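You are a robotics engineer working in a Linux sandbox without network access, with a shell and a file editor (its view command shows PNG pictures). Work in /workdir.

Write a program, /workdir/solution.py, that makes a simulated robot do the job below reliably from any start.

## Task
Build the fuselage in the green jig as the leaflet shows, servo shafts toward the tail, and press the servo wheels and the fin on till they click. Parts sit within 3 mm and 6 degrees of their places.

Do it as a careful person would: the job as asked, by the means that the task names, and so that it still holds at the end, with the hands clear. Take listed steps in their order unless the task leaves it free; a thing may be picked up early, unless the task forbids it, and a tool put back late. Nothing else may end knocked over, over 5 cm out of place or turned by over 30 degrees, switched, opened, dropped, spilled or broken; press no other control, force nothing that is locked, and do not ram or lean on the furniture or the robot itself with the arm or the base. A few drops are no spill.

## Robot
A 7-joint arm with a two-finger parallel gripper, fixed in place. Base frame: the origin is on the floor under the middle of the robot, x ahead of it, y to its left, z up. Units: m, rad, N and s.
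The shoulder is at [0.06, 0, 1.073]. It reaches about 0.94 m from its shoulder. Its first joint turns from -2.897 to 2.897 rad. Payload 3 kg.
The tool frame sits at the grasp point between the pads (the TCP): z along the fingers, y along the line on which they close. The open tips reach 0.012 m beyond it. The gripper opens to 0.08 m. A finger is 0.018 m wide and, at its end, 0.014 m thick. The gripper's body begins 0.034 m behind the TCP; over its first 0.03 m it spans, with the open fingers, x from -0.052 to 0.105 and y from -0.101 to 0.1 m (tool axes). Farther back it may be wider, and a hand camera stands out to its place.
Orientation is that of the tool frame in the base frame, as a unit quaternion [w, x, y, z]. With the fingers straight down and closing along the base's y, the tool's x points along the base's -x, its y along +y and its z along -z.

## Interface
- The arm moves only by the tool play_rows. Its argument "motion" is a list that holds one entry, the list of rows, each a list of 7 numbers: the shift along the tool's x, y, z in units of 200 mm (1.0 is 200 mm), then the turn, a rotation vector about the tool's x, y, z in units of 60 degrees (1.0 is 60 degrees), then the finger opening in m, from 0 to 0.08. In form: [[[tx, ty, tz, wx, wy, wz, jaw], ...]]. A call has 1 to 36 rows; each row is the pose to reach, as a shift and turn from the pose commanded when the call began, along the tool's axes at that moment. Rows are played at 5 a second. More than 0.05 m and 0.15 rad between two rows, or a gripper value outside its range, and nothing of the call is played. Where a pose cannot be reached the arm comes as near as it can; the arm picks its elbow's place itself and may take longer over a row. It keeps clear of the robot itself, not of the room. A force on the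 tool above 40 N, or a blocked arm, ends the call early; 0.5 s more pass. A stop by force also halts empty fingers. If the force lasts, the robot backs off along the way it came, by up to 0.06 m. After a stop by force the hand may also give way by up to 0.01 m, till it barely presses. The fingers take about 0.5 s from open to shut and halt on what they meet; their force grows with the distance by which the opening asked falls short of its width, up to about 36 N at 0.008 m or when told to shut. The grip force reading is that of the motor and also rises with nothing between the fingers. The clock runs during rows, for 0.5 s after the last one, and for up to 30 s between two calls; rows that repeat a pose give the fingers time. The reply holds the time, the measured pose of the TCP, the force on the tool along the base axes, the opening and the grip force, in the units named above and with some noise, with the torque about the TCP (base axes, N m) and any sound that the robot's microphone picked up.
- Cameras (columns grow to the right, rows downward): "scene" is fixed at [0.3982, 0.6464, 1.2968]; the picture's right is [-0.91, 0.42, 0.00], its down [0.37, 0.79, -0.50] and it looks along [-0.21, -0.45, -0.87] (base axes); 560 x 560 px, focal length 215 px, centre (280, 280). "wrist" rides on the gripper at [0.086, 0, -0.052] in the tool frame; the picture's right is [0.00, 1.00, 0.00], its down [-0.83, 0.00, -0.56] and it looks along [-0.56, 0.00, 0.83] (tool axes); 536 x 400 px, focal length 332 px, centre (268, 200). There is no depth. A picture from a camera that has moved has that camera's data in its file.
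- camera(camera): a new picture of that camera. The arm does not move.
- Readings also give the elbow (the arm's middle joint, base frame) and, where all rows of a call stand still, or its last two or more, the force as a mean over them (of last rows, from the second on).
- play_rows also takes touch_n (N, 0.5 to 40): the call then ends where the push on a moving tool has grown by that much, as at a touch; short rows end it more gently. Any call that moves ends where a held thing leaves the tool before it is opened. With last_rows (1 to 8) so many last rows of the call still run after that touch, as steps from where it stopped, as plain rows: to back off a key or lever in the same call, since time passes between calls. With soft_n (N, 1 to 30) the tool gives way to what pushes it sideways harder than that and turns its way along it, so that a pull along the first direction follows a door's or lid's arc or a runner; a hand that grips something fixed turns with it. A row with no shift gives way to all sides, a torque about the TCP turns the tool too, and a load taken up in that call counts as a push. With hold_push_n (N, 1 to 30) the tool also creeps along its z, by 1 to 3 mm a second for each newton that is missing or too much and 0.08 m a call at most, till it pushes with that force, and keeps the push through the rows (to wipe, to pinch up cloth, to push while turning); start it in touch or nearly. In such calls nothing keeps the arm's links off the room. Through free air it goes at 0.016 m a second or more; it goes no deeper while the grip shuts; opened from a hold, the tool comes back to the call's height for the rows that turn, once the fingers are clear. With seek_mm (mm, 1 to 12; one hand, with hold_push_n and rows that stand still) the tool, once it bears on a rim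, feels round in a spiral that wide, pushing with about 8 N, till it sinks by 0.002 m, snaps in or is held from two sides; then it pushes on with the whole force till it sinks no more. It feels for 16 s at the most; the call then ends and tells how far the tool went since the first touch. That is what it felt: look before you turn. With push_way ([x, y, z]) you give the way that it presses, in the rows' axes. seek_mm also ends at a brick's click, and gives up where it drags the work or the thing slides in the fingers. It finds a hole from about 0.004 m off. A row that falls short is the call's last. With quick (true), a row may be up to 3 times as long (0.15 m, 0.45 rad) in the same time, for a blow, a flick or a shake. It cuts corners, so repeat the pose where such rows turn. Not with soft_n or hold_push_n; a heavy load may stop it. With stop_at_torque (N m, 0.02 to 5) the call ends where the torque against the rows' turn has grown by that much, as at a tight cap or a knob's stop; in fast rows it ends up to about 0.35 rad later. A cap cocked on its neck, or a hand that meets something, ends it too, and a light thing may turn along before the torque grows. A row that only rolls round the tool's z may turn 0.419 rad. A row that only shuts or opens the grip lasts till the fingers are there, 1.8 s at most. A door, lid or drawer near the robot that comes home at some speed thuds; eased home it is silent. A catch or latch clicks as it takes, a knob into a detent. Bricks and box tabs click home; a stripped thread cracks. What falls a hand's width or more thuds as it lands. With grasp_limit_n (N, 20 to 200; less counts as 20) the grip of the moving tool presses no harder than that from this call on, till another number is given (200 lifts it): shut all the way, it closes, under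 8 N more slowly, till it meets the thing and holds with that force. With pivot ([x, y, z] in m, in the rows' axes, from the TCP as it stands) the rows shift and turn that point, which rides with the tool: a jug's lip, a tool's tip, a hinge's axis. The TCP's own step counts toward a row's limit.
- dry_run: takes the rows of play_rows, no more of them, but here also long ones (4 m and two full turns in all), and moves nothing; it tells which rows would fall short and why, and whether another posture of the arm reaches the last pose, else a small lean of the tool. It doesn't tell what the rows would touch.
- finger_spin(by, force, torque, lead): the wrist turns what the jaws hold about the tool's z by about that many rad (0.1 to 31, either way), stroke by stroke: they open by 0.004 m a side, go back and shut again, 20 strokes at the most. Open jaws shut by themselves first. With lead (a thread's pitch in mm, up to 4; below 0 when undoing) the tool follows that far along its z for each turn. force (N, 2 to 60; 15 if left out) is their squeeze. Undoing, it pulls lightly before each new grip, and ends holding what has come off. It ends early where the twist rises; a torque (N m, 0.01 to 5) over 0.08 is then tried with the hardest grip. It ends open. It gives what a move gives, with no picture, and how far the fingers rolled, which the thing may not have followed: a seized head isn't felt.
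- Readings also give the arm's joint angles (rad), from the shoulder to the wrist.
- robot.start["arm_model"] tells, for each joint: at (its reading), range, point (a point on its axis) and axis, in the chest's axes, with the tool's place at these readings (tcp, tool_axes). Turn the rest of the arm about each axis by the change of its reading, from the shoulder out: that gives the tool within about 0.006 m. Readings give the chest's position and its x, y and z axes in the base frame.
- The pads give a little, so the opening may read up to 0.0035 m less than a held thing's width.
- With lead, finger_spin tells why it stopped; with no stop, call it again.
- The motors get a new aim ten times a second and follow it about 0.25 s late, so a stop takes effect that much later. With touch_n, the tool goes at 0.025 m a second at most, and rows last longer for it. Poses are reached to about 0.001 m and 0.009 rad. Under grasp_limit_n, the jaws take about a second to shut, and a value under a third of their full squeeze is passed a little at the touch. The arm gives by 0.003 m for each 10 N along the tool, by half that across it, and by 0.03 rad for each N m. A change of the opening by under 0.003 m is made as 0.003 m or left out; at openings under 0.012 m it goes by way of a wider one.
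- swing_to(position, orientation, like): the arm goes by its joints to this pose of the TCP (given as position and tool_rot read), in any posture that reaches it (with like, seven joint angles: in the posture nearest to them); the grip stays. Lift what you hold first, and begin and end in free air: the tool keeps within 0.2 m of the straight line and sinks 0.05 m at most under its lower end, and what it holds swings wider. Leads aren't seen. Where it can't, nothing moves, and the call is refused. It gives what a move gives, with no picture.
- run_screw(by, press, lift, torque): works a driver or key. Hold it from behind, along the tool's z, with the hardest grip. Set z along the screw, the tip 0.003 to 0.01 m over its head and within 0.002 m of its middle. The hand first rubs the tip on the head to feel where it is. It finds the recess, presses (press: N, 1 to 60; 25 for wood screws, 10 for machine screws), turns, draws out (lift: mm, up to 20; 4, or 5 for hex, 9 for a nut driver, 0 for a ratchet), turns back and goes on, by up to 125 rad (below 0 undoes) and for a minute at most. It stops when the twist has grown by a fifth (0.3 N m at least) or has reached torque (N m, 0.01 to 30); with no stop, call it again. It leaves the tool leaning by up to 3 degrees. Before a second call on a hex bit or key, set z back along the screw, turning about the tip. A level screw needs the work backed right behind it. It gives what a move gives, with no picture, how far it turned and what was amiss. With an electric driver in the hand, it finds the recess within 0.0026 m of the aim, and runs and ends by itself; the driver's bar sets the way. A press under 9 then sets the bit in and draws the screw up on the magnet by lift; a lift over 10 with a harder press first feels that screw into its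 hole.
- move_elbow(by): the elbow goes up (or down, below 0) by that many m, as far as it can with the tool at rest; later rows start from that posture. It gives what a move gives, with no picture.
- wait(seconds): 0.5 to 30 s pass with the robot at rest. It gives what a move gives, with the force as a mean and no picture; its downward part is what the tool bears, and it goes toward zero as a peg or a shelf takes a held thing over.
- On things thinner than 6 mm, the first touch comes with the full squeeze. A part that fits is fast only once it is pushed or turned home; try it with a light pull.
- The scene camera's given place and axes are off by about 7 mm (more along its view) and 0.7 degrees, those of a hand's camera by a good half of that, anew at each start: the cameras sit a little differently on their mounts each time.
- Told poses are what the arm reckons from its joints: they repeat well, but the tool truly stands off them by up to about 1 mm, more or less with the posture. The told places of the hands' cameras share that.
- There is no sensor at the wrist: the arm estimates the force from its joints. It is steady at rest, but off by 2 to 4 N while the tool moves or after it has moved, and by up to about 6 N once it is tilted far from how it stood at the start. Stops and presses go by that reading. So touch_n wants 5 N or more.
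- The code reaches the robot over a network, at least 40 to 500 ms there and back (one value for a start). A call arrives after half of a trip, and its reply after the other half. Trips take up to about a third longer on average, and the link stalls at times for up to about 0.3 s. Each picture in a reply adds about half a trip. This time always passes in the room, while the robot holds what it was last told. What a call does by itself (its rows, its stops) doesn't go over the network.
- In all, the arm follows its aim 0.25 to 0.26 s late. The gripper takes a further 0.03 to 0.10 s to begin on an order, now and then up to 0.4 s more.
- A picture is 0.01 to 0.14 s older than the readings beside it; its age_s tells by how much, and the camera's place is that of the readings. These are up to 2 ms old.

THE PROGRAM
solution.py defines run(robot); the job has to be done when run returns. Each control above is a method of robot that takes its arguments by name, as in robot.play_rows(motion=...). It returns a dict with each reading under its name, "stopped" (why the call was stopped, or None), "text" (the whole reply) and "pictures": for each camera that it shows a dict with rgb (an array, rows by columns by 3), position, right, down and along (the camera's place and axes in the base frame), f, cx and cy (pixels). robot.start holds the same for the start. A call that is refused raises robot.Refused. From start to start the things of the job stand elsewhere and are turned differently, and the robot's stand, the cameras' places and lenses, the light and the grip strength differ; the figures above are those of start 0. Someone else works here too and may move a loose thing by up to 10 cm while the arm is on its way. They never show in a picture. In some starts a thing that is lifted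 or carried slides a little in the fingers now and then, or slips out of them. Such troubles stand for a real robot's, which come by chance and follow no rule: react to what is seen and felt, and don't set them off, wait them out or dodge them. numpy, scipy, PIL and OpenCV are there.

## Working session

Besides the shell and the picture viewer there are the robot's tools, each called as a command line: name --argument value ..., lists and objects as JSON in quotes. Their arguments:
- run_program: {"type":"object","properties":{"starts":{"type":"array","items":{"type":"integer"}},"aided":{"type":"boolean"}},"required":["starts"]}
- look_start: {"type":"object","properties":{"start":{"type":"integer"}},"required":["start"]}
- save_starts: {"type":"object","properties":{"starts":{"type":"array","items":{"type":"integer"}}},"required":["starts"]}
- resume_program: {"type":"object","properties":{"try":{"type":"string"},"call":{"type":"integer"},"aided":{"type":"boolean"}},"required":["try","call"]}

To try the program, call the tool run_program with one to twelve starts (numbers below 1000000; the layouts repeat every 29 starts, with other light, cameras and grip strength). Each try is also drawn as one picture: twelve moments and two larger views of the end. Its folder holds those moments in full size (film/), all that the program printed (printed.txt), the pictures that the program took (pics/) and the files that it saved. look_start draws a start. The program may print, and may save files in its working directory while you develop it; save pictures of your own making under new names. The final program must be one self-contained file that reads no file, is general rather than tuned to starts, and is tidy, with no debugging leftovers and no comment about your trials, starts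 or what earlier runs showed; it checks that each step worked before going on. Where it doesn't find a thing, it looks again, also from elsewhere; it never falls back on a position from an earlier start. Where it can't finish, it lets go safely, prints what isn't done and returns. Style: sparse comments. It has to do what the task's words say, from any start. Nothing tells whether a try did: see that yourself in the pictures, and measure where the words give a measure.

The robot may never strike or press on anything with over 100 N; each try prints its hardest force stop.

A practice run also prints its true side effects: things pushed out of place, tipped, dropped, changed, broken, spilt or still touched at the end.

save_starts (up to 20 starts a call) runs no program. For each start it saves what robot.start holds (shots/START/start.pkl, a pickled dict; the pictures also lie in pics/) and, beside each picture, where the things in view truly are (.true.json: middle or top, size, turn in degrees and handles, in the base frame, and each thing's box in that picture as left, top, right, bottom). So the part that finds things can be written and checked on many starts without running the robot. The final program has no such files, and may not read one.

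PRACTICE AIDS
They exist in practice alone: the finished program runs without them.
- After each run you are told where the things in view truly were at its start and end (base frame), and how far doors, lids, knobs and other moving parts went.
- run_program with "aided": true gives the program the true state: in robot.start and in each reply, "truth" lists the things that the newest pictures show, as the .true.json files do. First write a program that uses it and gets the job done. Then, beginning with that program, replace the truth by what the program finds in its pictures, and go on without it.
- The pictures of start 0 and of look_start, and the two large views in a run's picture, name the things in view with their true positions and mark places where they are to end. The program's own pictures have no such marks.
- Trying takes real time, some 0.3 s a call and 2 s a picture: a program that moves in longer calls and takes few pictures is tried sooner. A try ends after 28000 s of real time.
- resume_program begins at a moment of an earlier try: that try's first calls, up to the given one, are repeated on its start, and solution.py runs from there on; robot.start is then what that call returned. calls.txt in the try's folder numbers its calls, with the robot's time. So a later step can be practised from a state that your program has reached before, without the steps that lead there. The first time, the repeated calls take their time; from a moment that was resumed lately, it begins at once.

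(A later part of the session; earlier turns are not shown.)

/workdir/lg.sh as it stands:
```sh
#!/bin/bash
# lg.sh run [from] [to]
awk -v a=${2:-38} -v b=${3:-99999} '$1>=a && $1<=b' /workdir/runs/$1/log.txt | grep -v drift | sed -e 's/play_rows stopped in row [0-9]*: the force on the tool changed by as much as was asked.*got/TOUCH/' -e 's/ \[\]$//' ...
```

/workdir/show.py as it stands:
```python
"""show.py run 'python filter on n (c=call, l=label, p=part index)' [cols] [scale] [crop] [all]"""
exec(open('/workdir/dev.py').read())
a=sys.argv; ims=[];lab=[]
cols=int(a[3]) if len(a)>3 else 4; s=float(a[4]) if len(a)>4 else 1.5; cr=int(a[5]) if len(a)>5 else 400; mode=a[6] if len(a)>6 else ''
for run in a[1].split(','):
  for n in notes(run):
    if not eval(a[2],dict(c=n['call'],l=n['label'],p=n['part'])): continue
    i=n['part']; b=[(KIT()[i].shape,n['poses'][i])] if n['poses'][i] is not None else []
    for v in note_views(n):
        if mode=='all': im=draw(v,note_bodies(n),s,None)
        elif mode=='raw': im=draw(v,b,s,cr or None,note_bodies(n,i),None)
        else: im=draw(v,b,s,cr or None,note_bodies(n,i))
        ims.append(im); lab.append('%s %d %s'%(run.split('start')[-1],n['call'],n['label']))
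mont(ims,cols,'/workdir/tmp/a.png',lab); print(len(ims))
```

run_program --starts '[58,59,60,61,62,63,64,65,66,67,68,69]' --aided true

```text
start 58: the program ran to its end; ended at 1969 s after 1123 calls; force stops 0; side effects: none; picture: runs/020_start58/film.png
truly, at the start (base frame, m): forked former middle [0.221, 0.783, 0.781], turned 45.0 degrees; firewall middle [0.3, 0.704, 0.772], turned 45.0 degrees; low former middle [0.379, 0.625, 0.768], turned 45.0 degrees; window former middle [0.459, 0.545, 0.781], turned 45.0 degrees; nose hatch middle [0.719, 0.49, 0.754], turned 98.0 degrees; wing dowel middle [0.362, 0.323, 0.759], turned 45.0 degrees; wing dowel middle [0.391, 0.351, 0.759], turned 45.0 degrees; fuselage side middle [0.1, 0.475, 0.779], turned -45.0 degrees; fuselage side middle [0.132, 0.507, 0.779], turned -45.0 degrees; tail boom middle [0.15, 0.644, 0.77], turned -52.0 degrees; tailplane middle [0.317, 0.277, 0.754], turned 45.0 degrees; micro servo middle [0.595, 0.43, 0.756], turned -158.0 degrees; micro servo middle [0.467, 0.083, 0.756], turned -54.0 degrees; small battery middle [0.393, 0.163, 0.751], turned 133.0 degrees; receiver middle [0.506, 0.473, 0.761], turned -62.0 degrees; servo plate middle [0.575, 0.316, 0.753], turned 58.0 degrees
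truly, at the end (base frame, m): forked former middle [0.285, 0.571, 0.782], turned 135.0 degrees; firewall middle [0.157, 0.698, 0.773], turned -45.0 degrees; low former middle [0.348, 0.507, 0.769], turned 135.0 degrees; window former middle [0.221, 0.634, 0.782], turned 135.0 degrees; nose hatch middle [0.185, 0.669, 0.809], turned -44.0 degrees; wing dowel middle [0.273, 0.583, 0.812], turned 135.0 degrees; wing dowel middle [0.234, 0.623, 0.812], turned 135.0 degrees; fuselage side middle [0.275, 0.624, 0.789], turned -45.0 degrees; fuselage side middle [0.231, 0.58, 0.789], turned -45.0 degrees; tail boom middle [0.39, 0.465, 0.79], turned -45.0 degrees; tailplane middle [0.486, 0.369, 0.793], turned -45.0 degrees; micro servo middle [0.328, 0.55, 0.802], turned -45.0 degrees; micro servo middle [0.304, 0.526, 0.802], turned -46.0 degrees; small battery middle [0.189, 0.666, 0.775], turned 135.0 degrees; receiver middle [0.253, 0.602, 0.78], turned -45.0 degrees; servo plate middle [0.316, 0.538, 0.8], turned 135.0 degrees
truly, parts that move: vice jaw slides from 0 (shut) to 80 (open) mm: 0 at the start, 0 to 0 on the way, 0 at the end; vice handle turns from 0 (shut) to 7200 (open) degrees: 0 at the start, 0 to 0 on the way, 0 at the end
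solution.py:2109: UserWarning: Gimbal lock detected. Setting third angle to zero since it is not possible to uniquely determine all angles.
  log('plan' if home else 'aside', part.name, plan.target, plan.hold.grip.tool, plan.hold.grip.width, plan.hold.opening, plan.opening, plan.hold.rough, plan.cost)  # dev
RESULT []

start 59: the program ran to its end; ended at 2383 s after 1448 calls; force stops 1, the hardest at 40 N; side effects: none; picture: runs/020_start59/film.png
truly, at the start (base frame, m): forked former middle [0.292, 0.641, 0.781], turned 45.0 degrees; firewall middle [0.371, 0.562, 0.772], turned 45.0 degrees; low former middle [0.45, 0.483, 0.768], turned 45.0 degrees; window former middle [0.529, 0.404, 0.781], turned 45.0 degrees; nose hatch middle [0.77, 0.432, 0.754], turned -78.0 degrees; wing dowel middle [0.461, 0.21, 0.759], turned 45.0 degrees; fuselage side middle [0.171, 0.334, 0.779], turned -45.0 degrees; fuselage side middle [0.203, 0.366, 0.779], turned -45.0 degrees; tail boom middle [0.229, 0.503, 0.771], turned 112.0 degrees; tailplane middle [0.387, 0.136, 0.754], turned 45.0 degrees; micro servo middle [0.479, 0.06, 0.759], turned -62.0 degrees; micro servo middle [0.508, 0.144, 0.756], turned -127.0 degrees; small battery middle [0.601, 0.155, 0.76], turned 27.0 degrees; receiver middle [0.681, 0.093, 0.765], turned -129.0 degrees; servo plate middle [0.413, 0.111, 0.757], turned -123.0 degrees; servo wheel middle [0.569, 0.057, 0.748], turned -49.0 degrees
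truly, at the end (base frame, m): window former middle [0.292, 0.493, 0.782], turned -45.0 degrees; nose hatch middle [0.257, 0.528, 0.809], turned -45.0 degrees; fuselage side middle [0.302, 0.439, 0.789], turned -45.0 degrees; fuselage side middle [0.346, 0.483, 0.789], turned -45.0 degrees; tail boom middle [0.461, 0.324, 0.79], turned -45.0 degrees; tailplane middle [0.031, 0.548, 0.742], turned 76.0 degrees; servo plate middle [0.388, 0.398, 0.801], turned 135.0 degrees; tail fin middle [0.737, 0.211, 0.785], turned -45.0 degrees
truly, parts that move: vice jaw slides from 0 (shut) to 80 (open) mm: 0 at the start, 0 to 0 on the way, 0 at the end; vice handle turns from 0 (shut) to 7200 (open) degrees: 0 at the start, 0 to 0 on the way, 0 at the end
Setback: the servo plate does not go in
Setback: the grip on the servo plate failed
Setback: the servo plate does not go in
Setback: the servo plate does not go in
Setback: the fingers met something by the hatch
Setback: no free way for the arm
Setback: no free way for the arm
Setback: no free way for the arm
Setback: no free way for the arm
Setback: no free way for the arm
Setback: no free way for the arm
Setback: no free way for the arm
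Setback: no free way for the arm
Setback: no free way for the arm
Setback: no free way for the arm
Setback: no free way for the arm
Setback: no free way for the arm
Setback: no free way for the arm
Setback: no free way for the arm
Setback: no free way for the arm
Setback: no free way for the arm
Setback: no free way for the arm
Setback: no free way for the arm
Setback: no free way for the arm
Setback: no free way for the arm
Setback: no free way for the arm
Setback: no free way for the arm
Setback: no free way for the arm
Setback: no free way for the arm
Setback: no free way for the arm
Setback: no free way for the arm
Setback: no free way for the arm
Setback: no free way for the arm
RESULT ['tailplane', 'fin']

start 60: the program ran to its end; ended at 2224 s after 1139 calls; force stops 0; side effects: none; picture: runs/020_start60/film.png
truly, at the start (base frame, m): forked former middle [0.363, 0.641, 0.781], turned 45.0 degrees; firewall middle [0.442, 0.562, 0.772], turned 45.0 degrees; low former middle [0.521, 0.483, 0.768], turned 45.0 degrees; window former middle [0.6, 0.404, 0.781], turned 45.0 degrees; nose hatch middle [0.724, 0.319, 0.754], turned 129.0 degrees; wing dowel middle [0.504, 0.181, 0.759], turned 45.0 degrees; wing dowel middle [0.532, 0.21, 0.759], turned 45.0 degrees; fuselage side middle [0.243, 0.332, 0.779], turned -45.0 degrees; fuselage side middle [0.294, 0.376, 0.777], turned -43.0 degrees; tail boom middle [0.558, 0.529, 0.754], turned -39.0 degrees; tailplane middle [0.458, 0.136, 0.754], turned 45.0 degrees; micro servo middle [0.428, 0.263, 0.756], turned 65.0 degrees; micro servo middle [0.712, 0.24, 0.756], turned 137.0 degrees; small battery middle [0.711, 0.11, 0.76], turned -52.0 degrees; receiver middle [0.833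, 0.404, 0.761], turned -90.0 degrees; servo plate middle [0.501, 0.088, 0.757], turned -23.0 degrees
truly, at the end (base frame, m): forked former middle [0.426, 0.429, 0.782], turned -45.0 degrees; firewall middle [0.299, 0.557, 0.773], turned 135.0 degrees; low former middle [0.49, 0.366, 0.769], turned -45.0 degrees; window former middle [0.363, 0.493, 0.782], turned 135.0 degrees; nose hatch middle [0.327, 0.528, 0.809], turned -44.0 degrees; wing dowel middle [0.415, 0.441, 0.812], turned -45.0 degrees; wing dowel middle [0.375, 0.481, 0.812], turned 135.0 degrees; fuselage side middle [0.373, 0.439, 0.789], turned -45.0 degrees; fuselage side middle [0.417, 0.483, 0.789], turned -45.0 degrees; tail boom middle [0.532, 0.323, 0.79], turned -45.0 degrees; tailplane middle [0.627, 0.228, 0.793], turned -45.0 degrees; micro servo middle [0.471, 0.41, 0.802], turned -45.0 degrees; micro servo middle [0.447, 0.386, 0.802], turned -45.0 degrees; receiver middle [0.394, 0.461, 0.78], turned -45.0 degrees; servo plate middle [0.459, 0.398, 0.8], turned 135.0 degrees; servo wheel middle [0.451, 0.382, 0.819], turned -38.0 degrees
Setback: the grip on the dowel failed
RESULT []

start 61: the program ran to its end; ended at 661 s after 360 calls; force stops 0; side effects: none; picture: runs/020_start61/film.png
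truly, at the start (base frame, m): forked former middle [0.221, 0.712, 0.781], turned 45.0 degrees; firewall middle [0.301, 0.633, 0.772], turned 45.0 degrees; low former middle [0.38, 0.554, 0.768], turned 45.0 degrees; window former middle [0.459, 0.474, 0.781], turned 45.0 degrees; nose hatch middle [0.575, 0.433, 0.754], turned -59.0 degrees; wing dowel middle [0.362, 0.252, 0.759], turned 45.0 degrees; wing dowel middle [0.391, 0.28, 0.759], turned 45.0 degrees; fuselage side middle [0.1, 0.404, 0.779], turned -45.0 degrees; fuselage side middle [0.141, 0.438, 0.779], turned -40.0 degrees; tail boom middle [0.254, 0.48, 0.771], turned -36.0 degrees; tailplane middle [0.319, 0.18, 0.754], turned 41.0 degrees; micro servo middle [0.478, -0.018, 0.756], turned 57.0 degrees; micro servo middle [0.523, 0.232, 0.76], turned 2.0 degrees; small battery middle [0.442, 0.025, 0.756], turned 131.0 degrees; receiver middle [0.538, 0.34, 0.761], turned 41.0 degrees; servo plate middle [0.612, 0.19, 0.753], turned -64.0 degrees
truly, at the end (base frame, m): forked former middle [0.285, 0.5, 0.782], turned -45.0 degrees; low former middle [0.222, 0.248, 0.741], turned 164.0 degrees; nose hatch middle [0.575, 0.433, 0.754], turned -59.0 degrees; wing dowel middle [0.362, 0.252, 0.759], turned 45.0 degrees; wing dowel middle [0.391, 0.28, 0.759], turned 45.0 degrees; fuselage side middle [0.1, 0.404, 0.779], turned -45.0 degrees; fuselage side middle [0.141, 0.438, 0.779], turned -40.0 degrees; tail boom middle [0.067, 0.651, 0.754], turned -135.0 degrees; tailplane middle [0.319, 0.18, 0.754], turned 41.0 degrees; micro servo middle [0.478, -0.018, 0.756], turned 57.0 degrees; micro servo middle [0.523, 0.232, 0.76], turned 2.0 degrees; servo plate middle [0.612, 0.19, 0.753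], turned -64.0 degrees; tail fin middle [0.666, 0.281, 0.785], turned -45.0 degrees
Setback: the boom slipped out of the fingers
Setback: the low former slipped out of the fingers
Setback: the low former cannot be gripped
Setback: the low former cannot be gripped
Setback: the low former cannot be gripped
Setback: the low former cannot be gripped
Setback: the low former cannot be gripped
Setback: the low former cannot be gripped
RESULT ['low former', 'side', 'side', 'boom', 'servo plate', 'servo', 'servo', 'servo wheel', 'servo wheel', 'dowel', 'dowel', 'hatch', 'tailplane', 'fin']

start 62: the program ran to its end; ended at 2999 s after 1818 calls; force stops 0; side effects: none; picture: runs/020_start62/film.png
truly, at the start (base frame, m): forked former middle [0.256, 0.677, 0.781], turned 45.0 degrees; firewall middle [0.336, 0.598, 0.772], turned 45.0 degrees; low former middle [0.415, 0.518, 0.768], turned 45.0 degrees; window former middle [0.494, 0.439, 0.781], turned 45.0 degrees; nose hatch middle [0.786, 0.353, 0.754], turned -59.0 degrees; wing dowel middle [0.398, 0.217, 0.759], turned 45.0 degrees; wing dowel middle [0.426, 0.245, 0.759], turned 45.0 degrees; fuselage side middle [0.145, 0.381, 0.777], turned -45.0 degrees; fuselage side middle [0.167, 0.401, 0.779], turned -45.0 degrees; tail boom middle [0.205, 0.441, 0.772], turned -45.0 degrees; tailplane middle [0.352, 0.171, 0.754], turned 45.0 degrees; micro servo middle [0.657, 0.234, 0.76], turned 150.0 degrees; micro servo middle [0.673, 0.179, 0.76], turned -110.0 degrees; small battery middle [0.545, 0.163, 0.76], turned 128.0 degrees; receiver middle [0.644, 0.334, 0.761], turned -24.0 degrees; servo plate middle [0.345, 0.167, 0.757], turned -66.0 degrees
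truly, at the end (base frame, m): forked former middle [0.32, 0.464, 0.782], turned -46.0 degrees; firewall middle [0.193, 0.592, 0.773], turned -46.0 degrees; low former middle [0.384, 0.401, 0.769], turned 134.0 degrees; window former middle [0.256, 0.528, 0.782], turned 134.0 degrees; nose hatch middle [0.22, 0.562, 0.809], turned -45.0 degrees; wing dowel middle [0.309, 0.477, 0.812], turned -46.0 degrees; wing dowel middle [0.268, 0.516, 0.812], turned -46.0 degrees; fuselage side middle [0.311, 0.518, 0.789], turned -45.0 degrees; fuselage side middle [0.266, 0.474, 0.789], turned -45.0 degrees; tail boom middle [0.426, 0.359, 0.79], turned -45.0 degrees; tailplane middle [0.522, 0.263, 0.793], turned -46.0 degrees; micro servo middle [0.365, 0.444, 0.802], turned -46.0 degrees; micro servo middle [0.34, 0.42, 0.802], turned -46.0 degrees; small battery middle [0.224, 0.56, 0.775], turned 135.0 degrees; receiver middle [0.288, 0.497, 0.78], turned 135.0 degrees; servo plate middle [0.352, 0.432, 0.801], turned -46.0 degrees
Setback: the hatch slipped out of the fingers
RESULT []

start 63: the program ran to its end; ended at 1936 s after 988 calls; force stops 0; side effects: none; picture: runs/020_start63/film.png
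truly, at the start (base frame, m): forked former middle [0.292, 0.712, 0.781], turned 45.0 degrees; firewall middle [0.371, 0.633, 0.772], turned 45.0 degrees; low former middle [0.45, 0.554, 0.768], turned 45.0 degrees; window former middle [0.53, 0.474, 0.781], turned 45.0 degrees; nose hatch middle [0.662, 0.445, 0.754], turned 61.0 degrees; wing dowel middle [0.433, 0.252, 0.759], turned 45.0 degrees; wing dowel middle [0.461, 0.28, 0.759], turned 45.0 degrees; fuselage side middle [0.187, 0.363, 0.776], turned -42.0 degrees; fuselage side middle [0.176, 0.455, 0.777], turned -33.0 degrees; tail boom middle [0.24, 0.477, 0.772], turned -45.0 degrees; tailplane middle [0.396, 0.19, 0.754], turned 45.0 degrees; micro servo middle [0.812, 0.418, 0.756], turned -144.0 degrees; micro servo middle [0.413, 0.356, 0.756], turned -41.0 degrees; small battery middle [0.782, 0.503, 0.756], turned 142.0 degrees; receiver middle [0.683, 0.273, 0.765], turned -165.0 degrees; servo plate middle [0.625, 0.2, 0.753], turned 32.0 degrees
truly, at the end (base frame, m): forked former middle [0.356, 0.5, 0.782], turned -45.0 degrees; firewall middle [0.229, 0.627, 0.773], turned -45.0 degrees; low former middle [0.419, 0.436, 0.769], turned 135.0 degrees; window former middle [0.292, 0.564, 0.782], turned 135.0 degrees; nose hatch middle [0.257, 0.6, 0.809], turned -45.0 degrees; wing dowel middle [0.344, 0.512, 0.812], turned 135.0 degrees; wing dowel middle [0.305, 0.552, 0.812], turned 135.0 degrees; fuselage side middle [0.346, 0.554, 0.789], turned -45.0 degrees; fuselage side middle [0.302, 0.509, 0.789], turned -45.0 degrees; tail boom middle [0.462, 0.394, 0.79], turned -45.0 degrees; tailplane middle [0.558, 0.299, 0.793], turned -45.0 degrees; micro servo middle [0.399, 0.479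, 0.802], turned -45.0 degrees; micro servo middle [0.375, 0.455, 0.802], turned -46.0 degrees; small battery middle [0.261, 0.596, 0.775], turned -45.0 degrees; receiver middle [0.324, 0.532, 0.78], turned 135.0 degrees; servo plate middle [0.387, 0.467, 0.801], turned 135.0 degrees
truly, parts that move: vice jaw slides from 0 (shut) to 80 (open) mm: 0 at the start, 0 to 0 on the way, 0 at the end
RESULT []

start 64: the program ran to its end; ended at 1036 s after 660 calls; force stops 0; side effects: none; picture: runs/020_start64/film.png
truly, at the start (base frame, m): forked former middle [0.221, 0.712, 0.781], turned 45.0 degrees; firewall middle [0.3, 0.633, 0.772], turned 45.0 degrees; low former middle [0.379, 0.554, 0.768], turned 45.0 degrees; window former middle [0.459, 0.475, 0.781], turned 45.0 degrees; nose hatch middle [0.755, 0.368, 0.754], turned 179.0 degrees; wing dowel middle [0.362, 0.252, 0.759], turned 45.0 degrees; wing dowel middle [0.391, 0.281, 0.759], turned 45.0 degrees; fuselage side middle [0.1, 0.405, 0.779], turned -45.0 degrees; fuselage side middle [0.132, 0.436, 0.779], turned -45.0 degrees; tail boom middle [0.17, 0.477, 0.772], turned -45.0 degrees; tailplane middle [0.293, 0.197, 0.754], turned 45.0 degrees; micro servo middle [0.472, 0.403, 0.756], turned -136.0 degrees; micro servo middle [0.629, 0.202, 0.76], turned 141.0 degrees; small battery middle [0.394, 0.069, 0.756], turned -62.0 degrees; receiver middle [0.522, 0.035, 0.763], turned -81.0 degrees; servo plate middle [0.525, 0.214, 0.745], turned -40.0 degrees
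truly, at the end (base frame, m): forked former middle [0.285, 0.5, 0.782], turned 135.0 degrees; firewall middle [0.157, 0.627, 0.773], turned 135.0 degrees; low former middle [0.348, 0.436, 0.769], turned 135.0 degrees; window former middle [0.221, 0.563, 0.782], turned -45.0 degrees; nose hatch middle [0.755, 0.368, 0.754], turned 179.0 degrees; wing dowel middle [0.362, 0.252, 0.759], turned 45.0 degrees; wing dowel middle [0.391, 0.281, 0.759], turned 45.0 degrees; fuselage side middle [0.275, 0.554, 0.789], turned -45.0 degrees; fuselage side middle [0.231, 0.51, 0.789], turned -45.0 degrees; tail boom middle [0.391, 0.394, 0.79], turned -45.0 degrees; tailplane middle [0.293, 0.197, 0.754], turned 45.0 degrees; micro servo middle [0.305, 0.456, 0.802], turned -44.0 degrees; small battery middle [0.189, 0.596, 0.775], turned 135.0 degrees; receiver middle [0.254, 0.532, 0.78], turned 135.0 degrees; servo plate middle [0.316, 0.468, 0.801], turned -45.0 degrees; servo wheel middle [0.332, 0.476, 0.819], turned -48.0 degrees
truly, parts that move: vice jaw slides from 0 (shut) to 80 (open) mm: 0 at the start, 0 to 0 on the way, 0 at the end
Setback: the servo wheel slipped out of the fingers
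Setback: the servo wheel was not found
Setback: no place to look from
Setback: no place to look from
Setback: no place to look from
Setback: no place to look from
Setback: no place to look from
RESULT ['servo wheel', 'dowel', 'dowel', 'hatch', 'tailplane', 'fin']

start 65: the program ran to its end; ended at 1098 s after 643 calls; force stops 3, the hardest at 40 N; side effects: fuselage jig is still touched; picture: runs/020_start65/film.png
truly, at the start (base frame, m): forked former middle [0.292, 0.641, 0.781], turned 45.0 degrees; firewall middle [0.371, 0.562, 0.772], turned 45.0 degrees; low former middle [0.45, 0.483, 0.768], turned 45.0 degrees; window former middle [0.529, 0.404, 0.781], turned 45.0 degrees; nose hatch middle [0.624, 0.342, 0.754], turned -45.0 degrees; wing dowel middle [0.433, 0.182, 0.759], turned 45.0 degrees; wing dowel middle [0.461, 0.21, 0.759], turned 45.0 degrees; fuselage side middle [0.171, 0.334, 0.779], turned -45.0 degrees; fuselage side middle [0.203, 0.366, 0.779], turned -45.0 degrees; tail boom middle [0.225, 0.502, 0.77], turned -60.0 degrees; tailplane middle [0.388, 0.106, 0.754], turned 43.0 degrees; micro servo middle [0.502, 0.137, 0.756], turned -129.0 degrees; micro servo middle [0.469, -0.011, 0.756], turned -103.0 degrees; small battery middle [0.653, 0.06, 0.76], turned -159.0 degrees; receiver middle [0.818, 0.383, 0.761], turned -40.0 degrees; servo plate middle [0.569, 0.221, 0.757], turned 129.0 degrees
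truly, at the end (base frame, m): forked former middle [0.355, 0.429, 0.782], turned -45.0 degrees; firewall middle [0.228, 0.557, 0.773], turned -45.0 degrees; low former middle [0.419, 0.366, 0.769], turned 135.0 degrees; window former middle [0.292, 0.493, 0.782], turned -45.0 degrees; nose hatch middle [0.624, 0.342, 0.754], turned -45.0 degrees; wing dowel middle [0.433, 0.182, 0.759], turned 45.0 degrees; wing dowel middle [0.461, 0.21, 0.759], turned 45.0 degrees; fuselage side middle [0.346, 0.483, 0.789], turned -45.0 degrees; fuselage side middle [0.302, 0.439, 0.789], turned -45.0 degrees; tail boom middle [0.461, 0.323, 0.79], turned -45.0 degrees; tailplane middle [0.388, 0.106, 0.754], turned 43.0 degrees; micro servo middle [0.502, 0.137, 0.756], turned -129.0 degrees; micro servo middle [0.469, -0.011, 0.756], turned -103.0 degrees; small battery middle [0.261, 0.525, 0.775], turned -45.0 degrees; receiver middle [0.324, 0.462, 0.78], turned 135.0 degrees; servo plate middle [0.569, 0.221, 0.757], turned 129.0 degrees
Setback: the grip on the servo plate failed
Setback: the grip on the servo plate failed
Setback: the grip on the servo plate failed
Setback: the grip on the servo plate failed
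Setback: the servo plate slipped out of the fingers
Setback: the hand is caught: stopped in row 1: the force on the tool changed by as much as was asked; the commanded pose now lies on the row's line, as far along as the tool got
Setback: the hand is caught: stopped in row 1: the force on the tool changed by as much as was asked; the commanded pose now lies on the row's line, as far along as the tool got
Setback: the hand is caught: stopped in row 1: the force on the tool changed by as much as was asked; the commanded pose now lies on the row's line, as far along as the tool got
Setback: the hand is caught: stopped in row 1: the force on the tool changed by as much as was asked; the commanded pose now lies on the row's line, as far along as the tool got
Setback: the hand is caught: stopped in row 1: the force on the tool changed by as much as was asked; the commanded pose now lies on the row's line, as far along as the tool got
Setback: the hand is caught: stopped in row 1: the force on the tool changed by as much as was asked; the commanded pose now lies on the row's line, as far along as the tool got
Setback: the hand is caught: stopped in row 1: the force on the tool changed by as much as was asked; the commanded pose now lies on the row's line, as far along as the tool got
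Setback: the hand is caught: stopped in row 1: the force on the tool changed by as much as was asked; the commanded pose now lies on the row's line, as far along as the tool got
Setback: the hand is caught: stopped in row 1: the force on the tool changed by as much as was asked; the commanded pose now lies on the row's line, as far along as the tool got
Setback: the hand is caught: stopped in row 1: the force on the tool changed by as much as was asked; the commanded pose now lies on the row's line, as far along as the tool got
Setback: the hand is caught: stopped in row 1: the force on the tool changed by as much as was asked; the commanded pose now lies on the row's line, as far along as the tool got
RESULT ['servo plate', 'servo', 'servo', 'servo wheel', 'servo wheel', 'dowel', 'dowel', 'hatch', 'tailplane', 'fin']

start 66: the program ran to its end; ended at 2236 s after 1093 calls; force stops 1, the hardest at 40 N; side effects: none; picture: runs/020_start66/film.png
truly, at the start (base frame, m): forked former middle [0.292, 0.783, 0.781], turned 45.0 degrees; firewall middle [0.371, 0.704, 0.772], turned 45.0 degrees; low former middle [0.45, 0.624, 0.768], turned 45.0 degrees; window former middle [0.53, 0.545, 0.781], turned 45.0 degrees; nose hatch middle [0.639, 0.462, 0.754], turned -59.0 degrees; wing dowel middle [0.433, 0.323, 0.759], turned 45.0 degrees; wing dowel middle [0.461, 0.351, 0.759], turned 45.0 degrees; fuselage side middle [0.171, 0.475, 0.779], turned -45.0 degrees; fuselage side middle [0.203, 0.507, 0.779], turned -45.0 degrees; tail boom middle [0.24, 0.547, 0.772], turned -45.0 degrees; tailplane middle [0.393, 0.261, 0.754], turned 43.0 degrees; micro servo middle [0.639, 0.34, 0.76], turned 167.0 degrees; micro servo middle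 [0.595, 0.096, 0.746], turned 63.0 degrees; small battery middle [0.779, 0.504, 0.756], turned 31.0 degrees; receiver middle [0.631, 0.224, 0.765], turned 42.0 degrees; servo plate middle [0.585, 0.284, 0.745], turned 88.0 degrees
truly, at the end (base frame, m): forked former middle [0.356, 0.571, 0.782], turned -46.0 degrees; firewall middle [0.229, 0.698, 0.773], turned -46.0 degrees; low former middle [0.42, 0.507, 0.769], turned 134.0 degrees; window former middle [0.292, 0.634, 0.782], turned 134.0 degrees; nose hatch middle [0.256, 0.67, 0.809], turned -45.0 degrees; wing dowel middle [0.344, 0.582, 0.812], turned 134.0 degrees; wing dowel middle [0.305, 0.622, 0.812], turned -46.0 degrees; fuselage side middle [0.302, 0.581, 0.789], turned -45.0 degrees; fuselage side middle [0.347, 0.624, 0.789], turned -45.0 degrees; tail boom middle [0.462, 0.464, 0.79], turned -45.0 degrees; tailplane middle [0.557, 0.369, 0.793], turned -45.0 degrees; micro servo middle [0.4, 0.55, 0.802], turned -47.0 degrees; micro servo middle [0.376, 0.527, 0.802], turned -46.0 degrees; small battery middle [0.26, 0.667, 0.775], turned -45.0 degrees; receiver middle [0.324, 0.603, 0.78], turned -45.0 degrees; servo plate middle [0.388, 0.539, 0.801], turned 134.0 degrees
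truly, parts that move: vice jaw slides from 0 (shut) to 80 (open) mm: 0 at the start, 0 to 0 on the way, 0 at the end; vice handle turns from 0 (shut) to 7200 (open) degrees: 0 at the start, 0 to 0 on the way, 0 at the end
Setback: something is in the way: stopped in row 3: the force on the tool changed by as much as was asked; the commanded pose now lies on the row's line, as far along as the tool got
Setback: the grip on the servo wheel failed
RESULT []

start 67: the program ran to its end; ended at 1039 s after 639 calls; force stops 1, the hardest at 40 N; side effects: none; picture: runs/020_start67/film.png
truly, at the start (base frame, m): forked former middle [0.61, 0.397, 0.781], turned 0.0 degrees; firewall middle [0.61, 0.285, 0.772], turned 0.0 degrees; low former middle [0.61, 0.173, 0.768], turned 0.0 degrees; window former middle [0.61, 0.061, 0.781], turned 0.0 degrees; nose hatch middle [0.728, -0.183, 0.754], turned 147.0 degrees; wing dowel middle [0.385, -0.028, 0.759], turned 0.0 degrees; wing dowel middle [0.425, -0.028, 0.759], turned 0.0 degrees; fuselage side middle [0.279, 0.238, 0.773], turned -86.0 degrees; fuselage side middle [0.329, 0.297, 0.777], turned -86.0 degrees; tail boom middle [0.663, 0.342, 0.754], turned -99.0 degrees; tailplane middle [0.32, -0.028, 0.754], turned 0.0 degrees; micro servo middle [0.293, -0.218, 0.756], turned -172.0 degrees; micro servo middle [0.281, -0.26, 0.756], turned 34.0 degrees; small battery middle [0.44, -0.143, 0.759], turned 110.0 degrees; receiver middle [0.491, -0.22, 0.765], turned 65.0 degrees; servo plate middle [0.304, -0.095, 0.757], turned 144.0 degrees
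truly, at the end (base frame, m): forked former middle [0.505, 0.202, 0.782], turned -90.0 degrees; firewall middle [0.505, 0.382, 0.773], turned -90.0 degrees; low former middle [0.505, 0.112, 0.769], turned -90.0 degrees; window former middle [0.505, 0.292, 0.782], turned 90.0 degrees; nose hatch middle [0.728, -0.183, 0.754], turned 147.0 degrees; wing dowel middle [0.385, -0.028, 0.759], turned 0.0 degrees; wing dowel middle [0.425, -0.028, 0.759], turned 0.0 degrees; fuselage side middle [0.536, 0.247, 0.789], turned -90.0 degrees; fuselage side middle [0.474, 0.247, 0.789], turned -90.0 degrees; tail boom middle [0.505, 0.052, 0.79], turned -90.0 degrees; tailplane middle [0.32, -0.028, 0.754], turned 0.0 degrees; servo plate middle [0.505, 0.157, 0.8], turned -90.0 degrees; servo wheel middle [0.369, -0.25, 0.748], turned -90.0 degrees; tail fin middle [0.62, -0.222, 0.785], turned -90.0 degrees; vice jaw middle [0.379, -0.533, 0.751], slid to 0.0 (shut 0.0, open 0.08); vice handle middle [0.386, -0.53, 0.612], turned to 0.0 degrees (shut 0.0, open 7200.0)
truly, parts that move: vice jaw slides from 0 (shut) to 80 (open) mm: 0 at the start, 0 to 0 on the way, 0 at the end; vice handle turns from 0 (shut) to 7200 (open) degrees: 0 at the start, 0 to 0 on the way, 0 at the end
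Setback: the servo wheel slipped out of the fingers
Setback: the servo wheel cannot be gripped
Setback: the servo wheel cannot be gripped
Setback: the servo wheel cannot be gripped
Setback: the servo wheel cannot be gripped
Setback: the servo wheel cannot be gripped
Setback: the servo wheel cannot be gripped
RESULT ['servo wheel', 'servo wheel', 'dowel', 'dowel', 'hatch', 'tailplane', 'fin']

start 68: the program ran to its end; ended at 1830 s after 1002 calls; force stops 0; side effects: none; picture: runs/020_start68/film.png
truly, at the start (base frame, m): forked former middle [0.71, 0.297, 0.781], turned 0.0 degrees; firewall middle [0.71, 0.185, 0.772], turned 0.0 degrees; low former middle [0.71, 0.073, 0.768], turned 0.0 degrees; window former middle [0.71, -0.039, 0.781], turned 0.0 degrees; nose hatch middle [0.764, -0.141, 0.754], turned -174.0 degrees; wing dowel middle [0.485, -0.128, 0.759], turned 0.0 degrees; wing dowel middle [0.525, -0.128, 0.759], turned 0.0 degrees; fuselage side middle [0.374, 0.165, 0.773], turned -90.0 degrees; fuselage side middle [0.452, 0.165, 0.779], turned -90.0 degrees; tail boom middle [0.574, 0.262, 0.771], turned -114.0 degrees; tailplane middle [0.41, -0.109, 0.754], turned 3.0 degrees; micro servo middle [0.4, -0.326, 0.746], turned -71.0 degrees; micro servo middle [0.392, -0.24, 0.756], turned 18.0 degrees; small battery middle [0.565, -0.328, 0.76], turned -91.0 degrees; receiver middle [0.821, -0.281, 0.761], turned 76.0 degrees; servo plate middle [0.648, -0.341, 0.755], turned -119.0 degrees
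truly, at the end (base frame, m): forked former middle [0.605, 0.102, 0.782], turned -90.0 degrees; firewall middle [0.605, 0.282, 0.773], turned 90.0 degrees; low former middle [0.605, 0.012, 0.769], turned 90.0 degrees; window former middle [0.605, 0.192, 0.782], turned -90.0 degrees; nose hatch middle [0.605, 0.242, 0.809], turned -90.0 degrees; wing dowel middle [0.605, 0.119, 0.812], turned -90.0 degrees; wing dowel middle [0.604, 0.175, 0.812], turned -89.0 degrees; fuselage side middle [0.636, 0.147, 0.789], turned -90.0 degrees; fuselage side middle [0.574, 0.146, 0.789], turned -90.0 degrees; tail boom middle [0.605, -0.048, 0.79], turned -90.0 degrees; tailplane middle [0.605, -0.183, 0.793], turned -90.0 degrees; micro servo middle [0.589, 0.056, 0.802], turned -90.0 degrees; micro servo middle [0.622, 0.056, 0.802], turned -90.0 degrees; small battery middle [0.606, 0.236, 0.775], turned -90.0 degrees; receiver middle [0.605, 0.147, 0.78], turned -90.0 degrees; servo plate middle [0.606, 0.056, 0.8], turned 90.0 degrees
RESULT []

start 69: the program ran to its end; ended at 1690 s after 1035 calls; force stops 0; side effects: none; picture: runs/020_start69/film.png
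truly, at the start (base frame, m): forked former middle [0.221, 0.783, 0.781], turned 45.0 degrees; firewall middle [0.301, 0.704, 0.772], turned 45.0 degrees; low former middle [0.38, 0.624, 0.768], turned 45.0 degrees; window former middle [0.459, 0.545, 0.781], turned 45.0 degrees; nose hatch middle [0.714, 0.573, 0.754], turned 4.0 degrees; wing dowel middle [0.362, 0.323, 0.759], turned 45.0 degrees; wing dowel middle [0.391, 0.351, 0.759], turned 45.0 degrees; fuselage side middle [0.1, 0.475, 0.779], turned -45.0 degrees; fuselage side middle [0.132, 0.507, 0.779], turned -45.0 degrees; tail boom middle [0.171, 0.624, 0.77], turned 127.0 degrees; tailplane middle [0.296, 0.28, 0.754], turned 41.0 degrees; micro servo middle [0.537, 0.583, 0.756], turned 173.0 degrees; micro servo middle [0.437, 0.118, 0.756], turned -88.0 degrees; small battery middle [0.497, 0.308, 0.756], turned -142.0 degrees; receiver middle [0.421, 0.256, 0.748], turned 80.0 degrees; servo plate middle [0.627, 0.287, 0.755], turned -80.0 degrees
truly, at the end (base frame, m): forked former middle [0.285, 0.57, 0.782], turned 135.0 degrees; firewall middle [0.158, 0.698, 0.773], turned 135.0 degrees; low former middle [0.348, 0.507, 0.769], turned -45.0 degrees; window former middle [0.221, 0.634, 0.782], turned -45.0 degrees; nose hatch middle [0.186, 0.67, 0.809], turned -45.0 degrees; wing dowel middle [0.273, 0.582, 0.812], turned 135.0 degrees; wing dowel middle [0.234, 0.623, 0.812], turned 135.0 degrees; fuselage side middle [0.231, 0.581, 0.789], turned -45.0 degrees; fuselage side middle [0.275, 0.624, 0.789], turned -45.0 degrees; tail boom middle [0.39, 0.465, 0.79], turned -45.0 degrees; tailplane middle [0.486, 0.369, 0.793], turned -45.0 degrees; micro servo middle [0.305,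 0.527, 0.802], turned -45.0 degrees; micro servo middle [0.33, 0.551, 0.802], turned -45.0 degrees; small battery middle [0.19, 0.667, 0.775], turned 135.0 degrees; receiver middle [0.254, 0.603, 0.78], turned 135.0 degrees; servo plate middle [0.317, 0.539, 0.8], turned -45.0 degrees
Setback: the side slipped out of the fingers
RESULT []
```

```bash
cd /workdir; cat hist.py; for r in 61 64 67; do echo "--- $r"; grep -n "TROUBLE" runs/020_start$r/log.txt | head -3; done; W=150 ./lg.sh 020_start61 | grep -A22 "low former slipped" | head -40
```

```text
"""hist.py run 'regex of names' [from] [to]: changes of the aided truth in J"""
import re
exec(open('/workdir/dev.py').read())
run=sys.argv[1]; T=truths(run); a=int(sys.argv[3]) if len(sys.argv)>3 else 0; b=int(sys.argv[4]) if len(sys.argv)>4 else 99999
s=int(run.split('start')[1])%29
Jt=true_jig(things(s))
seen=[]
for c in sorted(T):
    for t in T[c]:
        if 'yaw' not in t or not re.search(sys.argv[2],t['name']): continue
        p=apply(inv(Jt),np.array(t['centre'])*1000); yaw=(t['yaw']-heading(Jt)+180)%360-180
        old=[x for x in seen if x[0]==t['name'] and np.linalg.norm(x[1]-p)<15]
        if old and np.linalg.norm(old[0][1]-p)<0.9 and abs(old[0][2]-t['tilt'])<1.5: continue
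        seen=[x for x in seen if not any(x is o for o in old)]+[(t['name'],p,t['tilt'])]
        if a<=c<=b: print(c,t['name'],p.round(1),'tilt',t['tilt'],'yaw %.0f'%yaw)
--- 61
43:56 TROUBLE the boom slipped out of the fingers 
170:258 TROUBLE the low former slipped out of the fingers 
210:319 TROUBLE the low former cannot be gripped 
--- 64
368:559 TROUBLE the servo wheel slipped out of the fingers 
405:633 TROUBLE the servo wheel was not found 
417:656 TROUBLE no place to look from 
--- 67
343:527 TROUBLE the servo wheel slipped out of the fingers 
382:604 TROUBLE the servo wheel cannot be gripped 
387:611 TROUBLE the servo wheel cannot be gripped 
258 TROUBLE the low former slipped out of the fingers 
259 ===== 5 low former clock 481.00 cpu 43.70 real 413.64
265 find low former (583.1 .3 43.0|-173.0 0 90.0) .89 -.40
271 find low former (689.4 87.4 17.3|99.4 -22.7 9.5) .16 .12
280 find low former (501.1 335.8 47.4|160.0 -6.2 -173.0) .10 .49
313 find low former (288.5 -225.1 1.5|109.5 -89.7 74.3) .55 .90
313 find dowel (409.7 -80.6 19.3|89.7 15.6 -.7) .72 .66
313 find dowel (409.9 -120.6 20.0|89.8 14.9 -.4) .71 .58
313 find tailplane (430.4 -202.2 14.0|86.0 -.4 .3) .79 .52
313 find fin (599.8 115.1 4.1|-.2 0 0) .69 .46
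313 find hatch (431.9 158.3 5.1|-14.5 0 -.6) .62 .50
313 find servo (537.6 -21.4 20.0|47.0 -.1 0) .50 .63
313 find servo (683.2 -230.0 16.0|102.4 .1 0) .48 .50
313 find side (122.2 -145.2 6.0|5.1 .1 -.1) .69 .69
313 find side (117.0 -197.9 6.0|0 0 .1) .65 .62
313 find boom (-80.9 -47.3 6.8|-89.9 .5 -2.6) .73 .80
313 find servo plate (631.1 12.0 13.7|-19.0 14.1 -4.9) .55 .32
313 find servo wheel (585.5 -122.2 4.0|-.3 0 0) .89 .88
313 find servo wheel (595.9 -66.4 4.0|-3.5 0 0) .86 .85
319 find low former (288.6 -224.8 1.5|-11.2 89.8 -15.1) .53 .92
319 TROUBLE the low former cannot be gripped 
321 ===== 5 low former clock 590.60 cpu 58.04 real 477.38
327 find low former (288.6 -224.8 1.5|-2.5 89.8 -6.4) .52 .92
```

```bash
cd /workdir && W=150 ./lg.sh 020_start61 236 259; python3 hist.py 020_start61 "low former"; echo; W=150 ./lg.sh 020_start64 540 600;  echo; W=150 ./lg.sh 020_start67 515 604 | cut -c1-120
```

```text
238 check forked former .61 .60 [-.2 .1 -.3|-.4 -.1 .1]
239 ===== 5 low former clock 446.00 cpu 42.71 real 395.56
245 find low former (209.1 104.8 2.6|-89.9 -1.1 .1) .63 .49
245 plan low former (270.0 0 5.0|0 0 0) (0 -22.0 45.0|90.0 0 180.0) 3 17.00 17.00 False .70
250 pre-grasp .54 .31 [-.2 .1 .3|.3 1.0 0]
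252 down False 48.11 [-.4, .5, .2] [0 .1 0|-.1 .2 .1]
254 gripped 2.30 3 [-.4, .3, .1] [0 .1 .2|-.1 .2 .1]
258 !! play_rows the held thing left the tool 
258 TROUBLE the low former slipped out of the fingers 
259 ===== 5 low former clock 481.00 cpu 43.70 real 413.64
1 low former [208.9 105.4  28. ] tilt 0 yaw 90
253 low former [208.9 105.4  29. ] tilt 0 yaw 90
254 low former [208.9 105.4  28. ] tilt 0 yaw 90
255 low former [208.9 105.4  53. ] tilt 0 yaw 90
256 low former [209.6 104.6 117. ] tilt 0 yaw 90
257 low former [269.7  -0.7 135. ] tilt 0 yaw -180
258 low former [ 309.3 -140.7   44. ] tilt 118 yaw -157
259 low former [ 313.5 -222.7    1. ] tilt 90 yaw -151

541 check servo wheel .54 .86 [.1 -.6 .5|.1 -.1 2.5]
542 ===== 13 servo wheel clock 864.10 cpu 61.12 real 648.30
548 find servo wheel (587.1 -108.6 4.0|-30.9 0 0) .84 .92
548 plan servo wheel (230.5 -17.0 74.0|0 0 0) (0 0 13.2|-60.0 0 180.0) 21 35.00 35.00 False 1.15
553 pre-grasp .83 .95 [.2 .2 .2|-.3 .7 0]
555 !! play_rows TOUCH 
555 down True 16.25 [-.2, -.3, 2.1] [-.1 .4 -1.0|.2 0 .3]
557 gripped 19.20 21 [-.3, -.4, 1.9] [-.2 .4 -1.0|.2 0 .3]
559 !! play_rows the held thing left the tool thud
559 TROUBLE the servo wheel slipped out of the fingers 
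561 ===== 13 servo wheel clock 897.60 cpu 63.66 real 665.45
567 find servo wheel (649.3 -89.5 41.9|-141.1 16.5 1.6) .25 .49
573 find servo wheel (515.6 -91.6 1.7|159.1 -37.9 26.9) .42 .41
579 find servo wheel (499.6 112.6 10.5|20.2 0 90.0) .13 .52

515 find servo wheel (594.1 -96.7 4.0|-72.3 0 0) .88 .92
515 plan servo wheel (230.5 17.0 74.0|0 0 0) (1.2 .7 15.1|-150.0 -10.0 -180.0) 21 35.00 35.00 False 1.23
520 pre-grasp .88 .89 [.2 .3 -.3|-.2 .4 0]
522 !! play_rows the force on the tool passed its limit at 40 N (the readings are from  
522 down True 17.19 [-1.2, -1.7, .4] [.6 -.1 -1.8|-.1 -.1 .1]
524 gripped 19.40 21 [-1.1, -1.9, .3] [.5 -.1 -1.8|-.1 -.1 .1]
527 !! swing_to the held thing left the tool thud
527 TROUBLE the servo wheel slipped out of the fingers 
529 ===== 12 servo wheel clock 846.10 cpu 57.85 real 624.01
535 find servo wheel (521.8 -224.0 10.5|-152.1 0 90.0) .54 .36
541 find servo wheel (102.9 119.2 4.0|121.4 0 0) .00 .00
550 find servo wheel (334.2 -40.0 28.9|-148.5 -40.2 -136.5) .43 .39
556 find servo wheel (377.4 67.9 0|-56.5 0 0) .05 .67
598 find dowel (408.7 -80.6 19.1|90.0 -14.9 -.1) .68 .61
598 find dowel (409.1 -120.7 20.5|-90.1 -24.9 .3) .75 .57
598 find tailplane (409.9 -185.1 13.9|90.3 -.5 -.1) .75 .42
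598 find fin (599.7 115.0 4.1|.1 .1 0) .65 .54
598 find hatch (565.5 223.4 4.8|-122.6 -.1 -.3) .57 .40
598 find servo wheel (631.6 -136.3 4.0|-71.7 0 0) .90 .92
598 find servo wheel (631.6 -136.3 4.1|.9 -.1 -.1) .89 -.03
604 find servo wheel (631.4 -136.2 3.8|-1.1 1.6 .9) .87 -.03
604 TROUBLE the servo wheel cannot be gripped 
```

```bash
cd /workdir && python3 hist.py 020_start64 "wheel" ; python3 hist.py 020_start67 "wheel"; sed -n '553,561p' runs/020_start64/calls.txt | cut -c1-260; for r in 61 62 64 67 69; do grep -n -B7 "left the tool" runs/020_start$r/log.txt | grep -E "gripped|left the"; grep -c gripped runs/020_start$r/log.txt;  awk '/gripped/{n++} /left the tool/{print "lift no",n}' runs/020_start$r/log.txt; done
```

```text
27 servo wheel [631.7 -65.8   8. ] tilt 0 yaw -2
27 servo wheel [ 586.5 -108.2    8. ] tilt 0 yaw 0
520 servo wheel [631.7 -65.8   9. ] tilt 2 yaw -2
522 servo wheel [631.  -66.5  34. ] tilt 2 yaw -2
523 servo wheel [631.  -66.5  97. ] tilt 2 yaw -2
524 servo wheel [230.8  15.6 117. ] tilt 2 yaw -2
527 servo wheel [228.7  16.3  94. ] tilt 1 yaw -3
530 servo wheel [230.8  17.   85. ] tilt 2 yaw -3
531 servo wheel [229.4  18.4  79. ] tilt 2 yaw -3
532 servo wheel [229.4  18.4  78. ] tilt 1 yaw -3
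533 servo wheel [230.1  16.3  78. ] tilt 2 yaw -3
535 servo wheel [230.1  16.3  79. ] tilt 0 yaw -3
556 servo wheel [ 586.5 -108.2    9. ] tilt 1 yaw 0
558 servo wheel [ 586.5 -108.2   33. ] tilt 1 yaw 0
559 servo wheel [ 539.1 -101.8   20. ] tilt 99 yaw 30
560 servo wheel [520.  -91.2   6. ] tilt 42 yaw -159
553 882.8 s camera
554 884.1 s play_rows
555 887.2 s play_rows
556 888.7 s play_rows
557 889.8 s wait
558 891.5 s play_rows
559 894.5 s play_rows
560 896.4 s play_rows
561 897.6 s wait
41-52 gripped 9.10 10 [-3.3, 6.2, 0.6] [0.2 -0.1 -1.6|0.1 -0.2 0.1]
42:56 !! play_rows the held thing left the tool 
168-254 gripped 2.30 3 [-0.4, 0.3, 0.1] [-0.0 0.1 0.2|-0.1 0.2 0.1]
169:258 !! play_rows the held thing left the tool 
13
lift no 1
lift no 7
519-799 gripped 35.30 36 [0.8, 0.6, 1.8] [0.2 0.0 0.1|0.1 0.3 -0.0]
520:802 !! swing_to the held thing left the tool thud
44
lift no 19
366-557 gripped 19.20 21 [-0.3, -0.4, 1.9] [-0.2 0.4 -1.0|0.2 0.0 0.3]
367:559 !! play_rows the held thing left the tool thud
14
lift no 14
341-524 gripped 19.40 21 [-1.1, -1.9, 0.3] [0.5 -0.1 -1.8|-0.1 -0.1 0.1]
342:527 !! swing_to the held thing left the tool thud
19
lift no 13
209-343 gripped 2.70 3 [-0.9, -1.3, -0.2] [0.3 -0.4 -0.3|-0.4 -0.1 0.0]
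210:344 !! play_rows the held thing left the tool 
25
lift no 10
```

View /workdir/runs/020_start64/film.png

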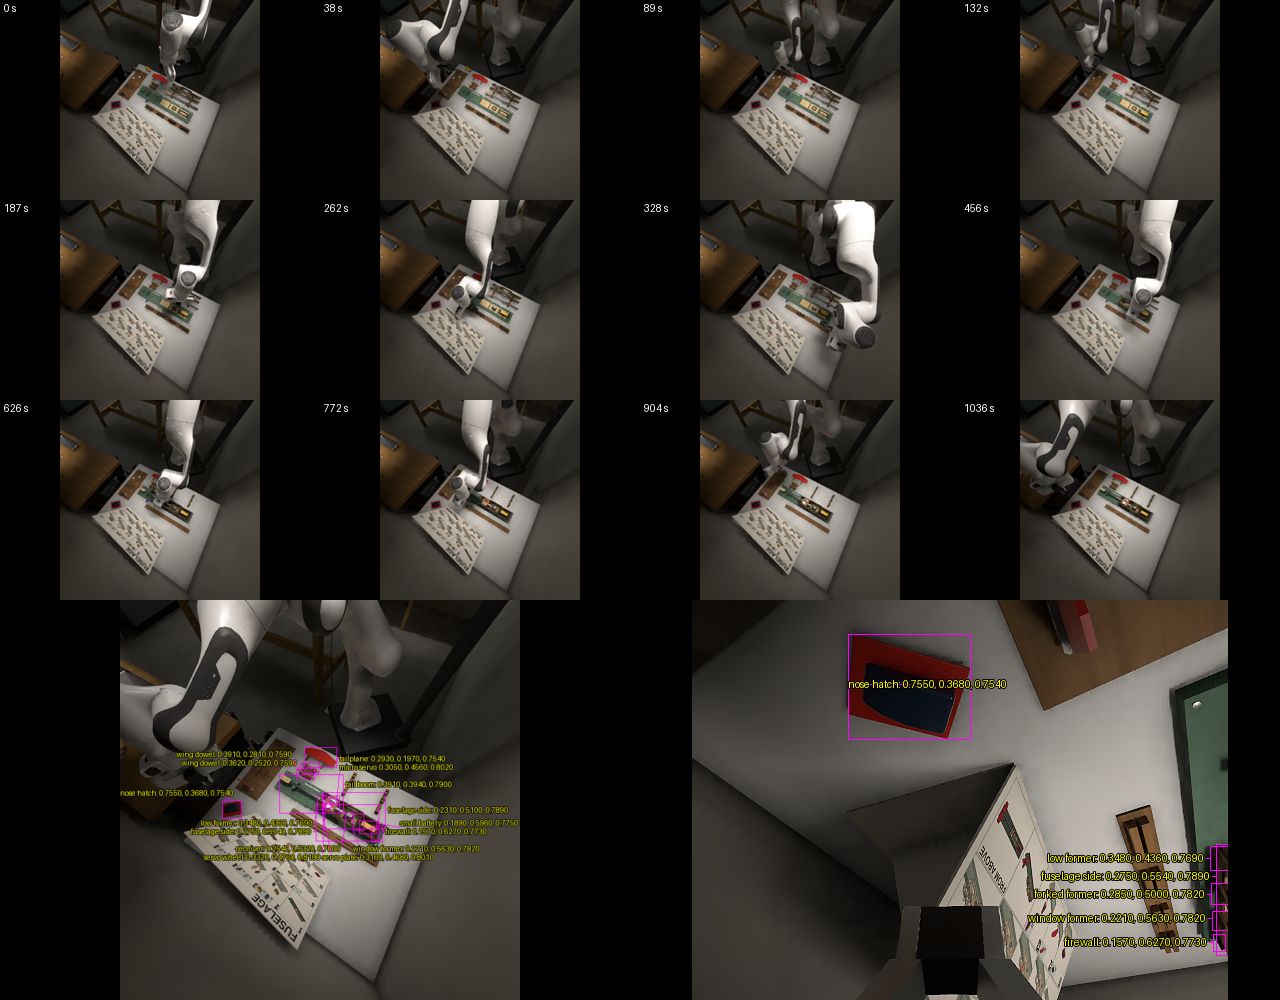

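```bash
cd /workdir && python3 hist.py 020_start61 "boom" 45 62; python3 hist.py 020_start69 "side" 335 350; python3 hist.py 020_start62 "hatch" 795 808; python3 hist.py 020_start67 "wheel" | head; sed -n '52,58p' runs/020_start61/calls.txt; sed -n '254,260p' runs/020_start61/calls.txt;  sed -n '342,346p' runs/020_start69/calls.txt; python3 show.py 020_start64 "l=='inspect' and 560<c<585" 4 1 400 raw
```

```text
53 tail boom [173.5 -36.1  56. ] tilt 0 yaw 9
54 tail boom [172.8 -36.8 119. ] tilt 0 yaw 9
55 tail boom [-80.3 -50.9 115. ] tilt 0 yaw -90
56 tail boom [-81.1 -47.4  14. ] tilt 1 yaw -90
342 fuselage side [ 116.1 -154.    39. ] tilt 0 yaw 0
344 fuselage side [ 115.3 -153.3   39. ] tilt 0 yaw 0
798 nose hatch [592.5 251.7  14. ] tilt 1 yaw 0
800 nose hatch [591.8 251.   38. ] tilt 1 yaw 0
801 nose hatch [591.8 251.  246. ] tilt 1 yaw 0
802 nose hatch [465.2 241.8  15. ] tilt 1 yaw 22
803 nose hatch [465.2 241.8  14. ] tilt 0 yaw 22
52 106.4 s wait
53 108.2 s play_rows
54 111.7 s play_rows
55 116.2 s swing_to
56 118.8 s play_rows
57 120.8 s play_rows
58 122.2 s wait
254 469.8 s wait
255 471.6 s play_rows
256 475.1 s play_rows
257 478.4 s swing_to
258 479.7 s play_rows
259 481.0 s wait
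260 488.0 s swing_to
342 597.1 s play_rows
343 598.2 s wait
344 600.1 s play_rows
345 602.0 s play_rows
346 603.2 s wait
6
```

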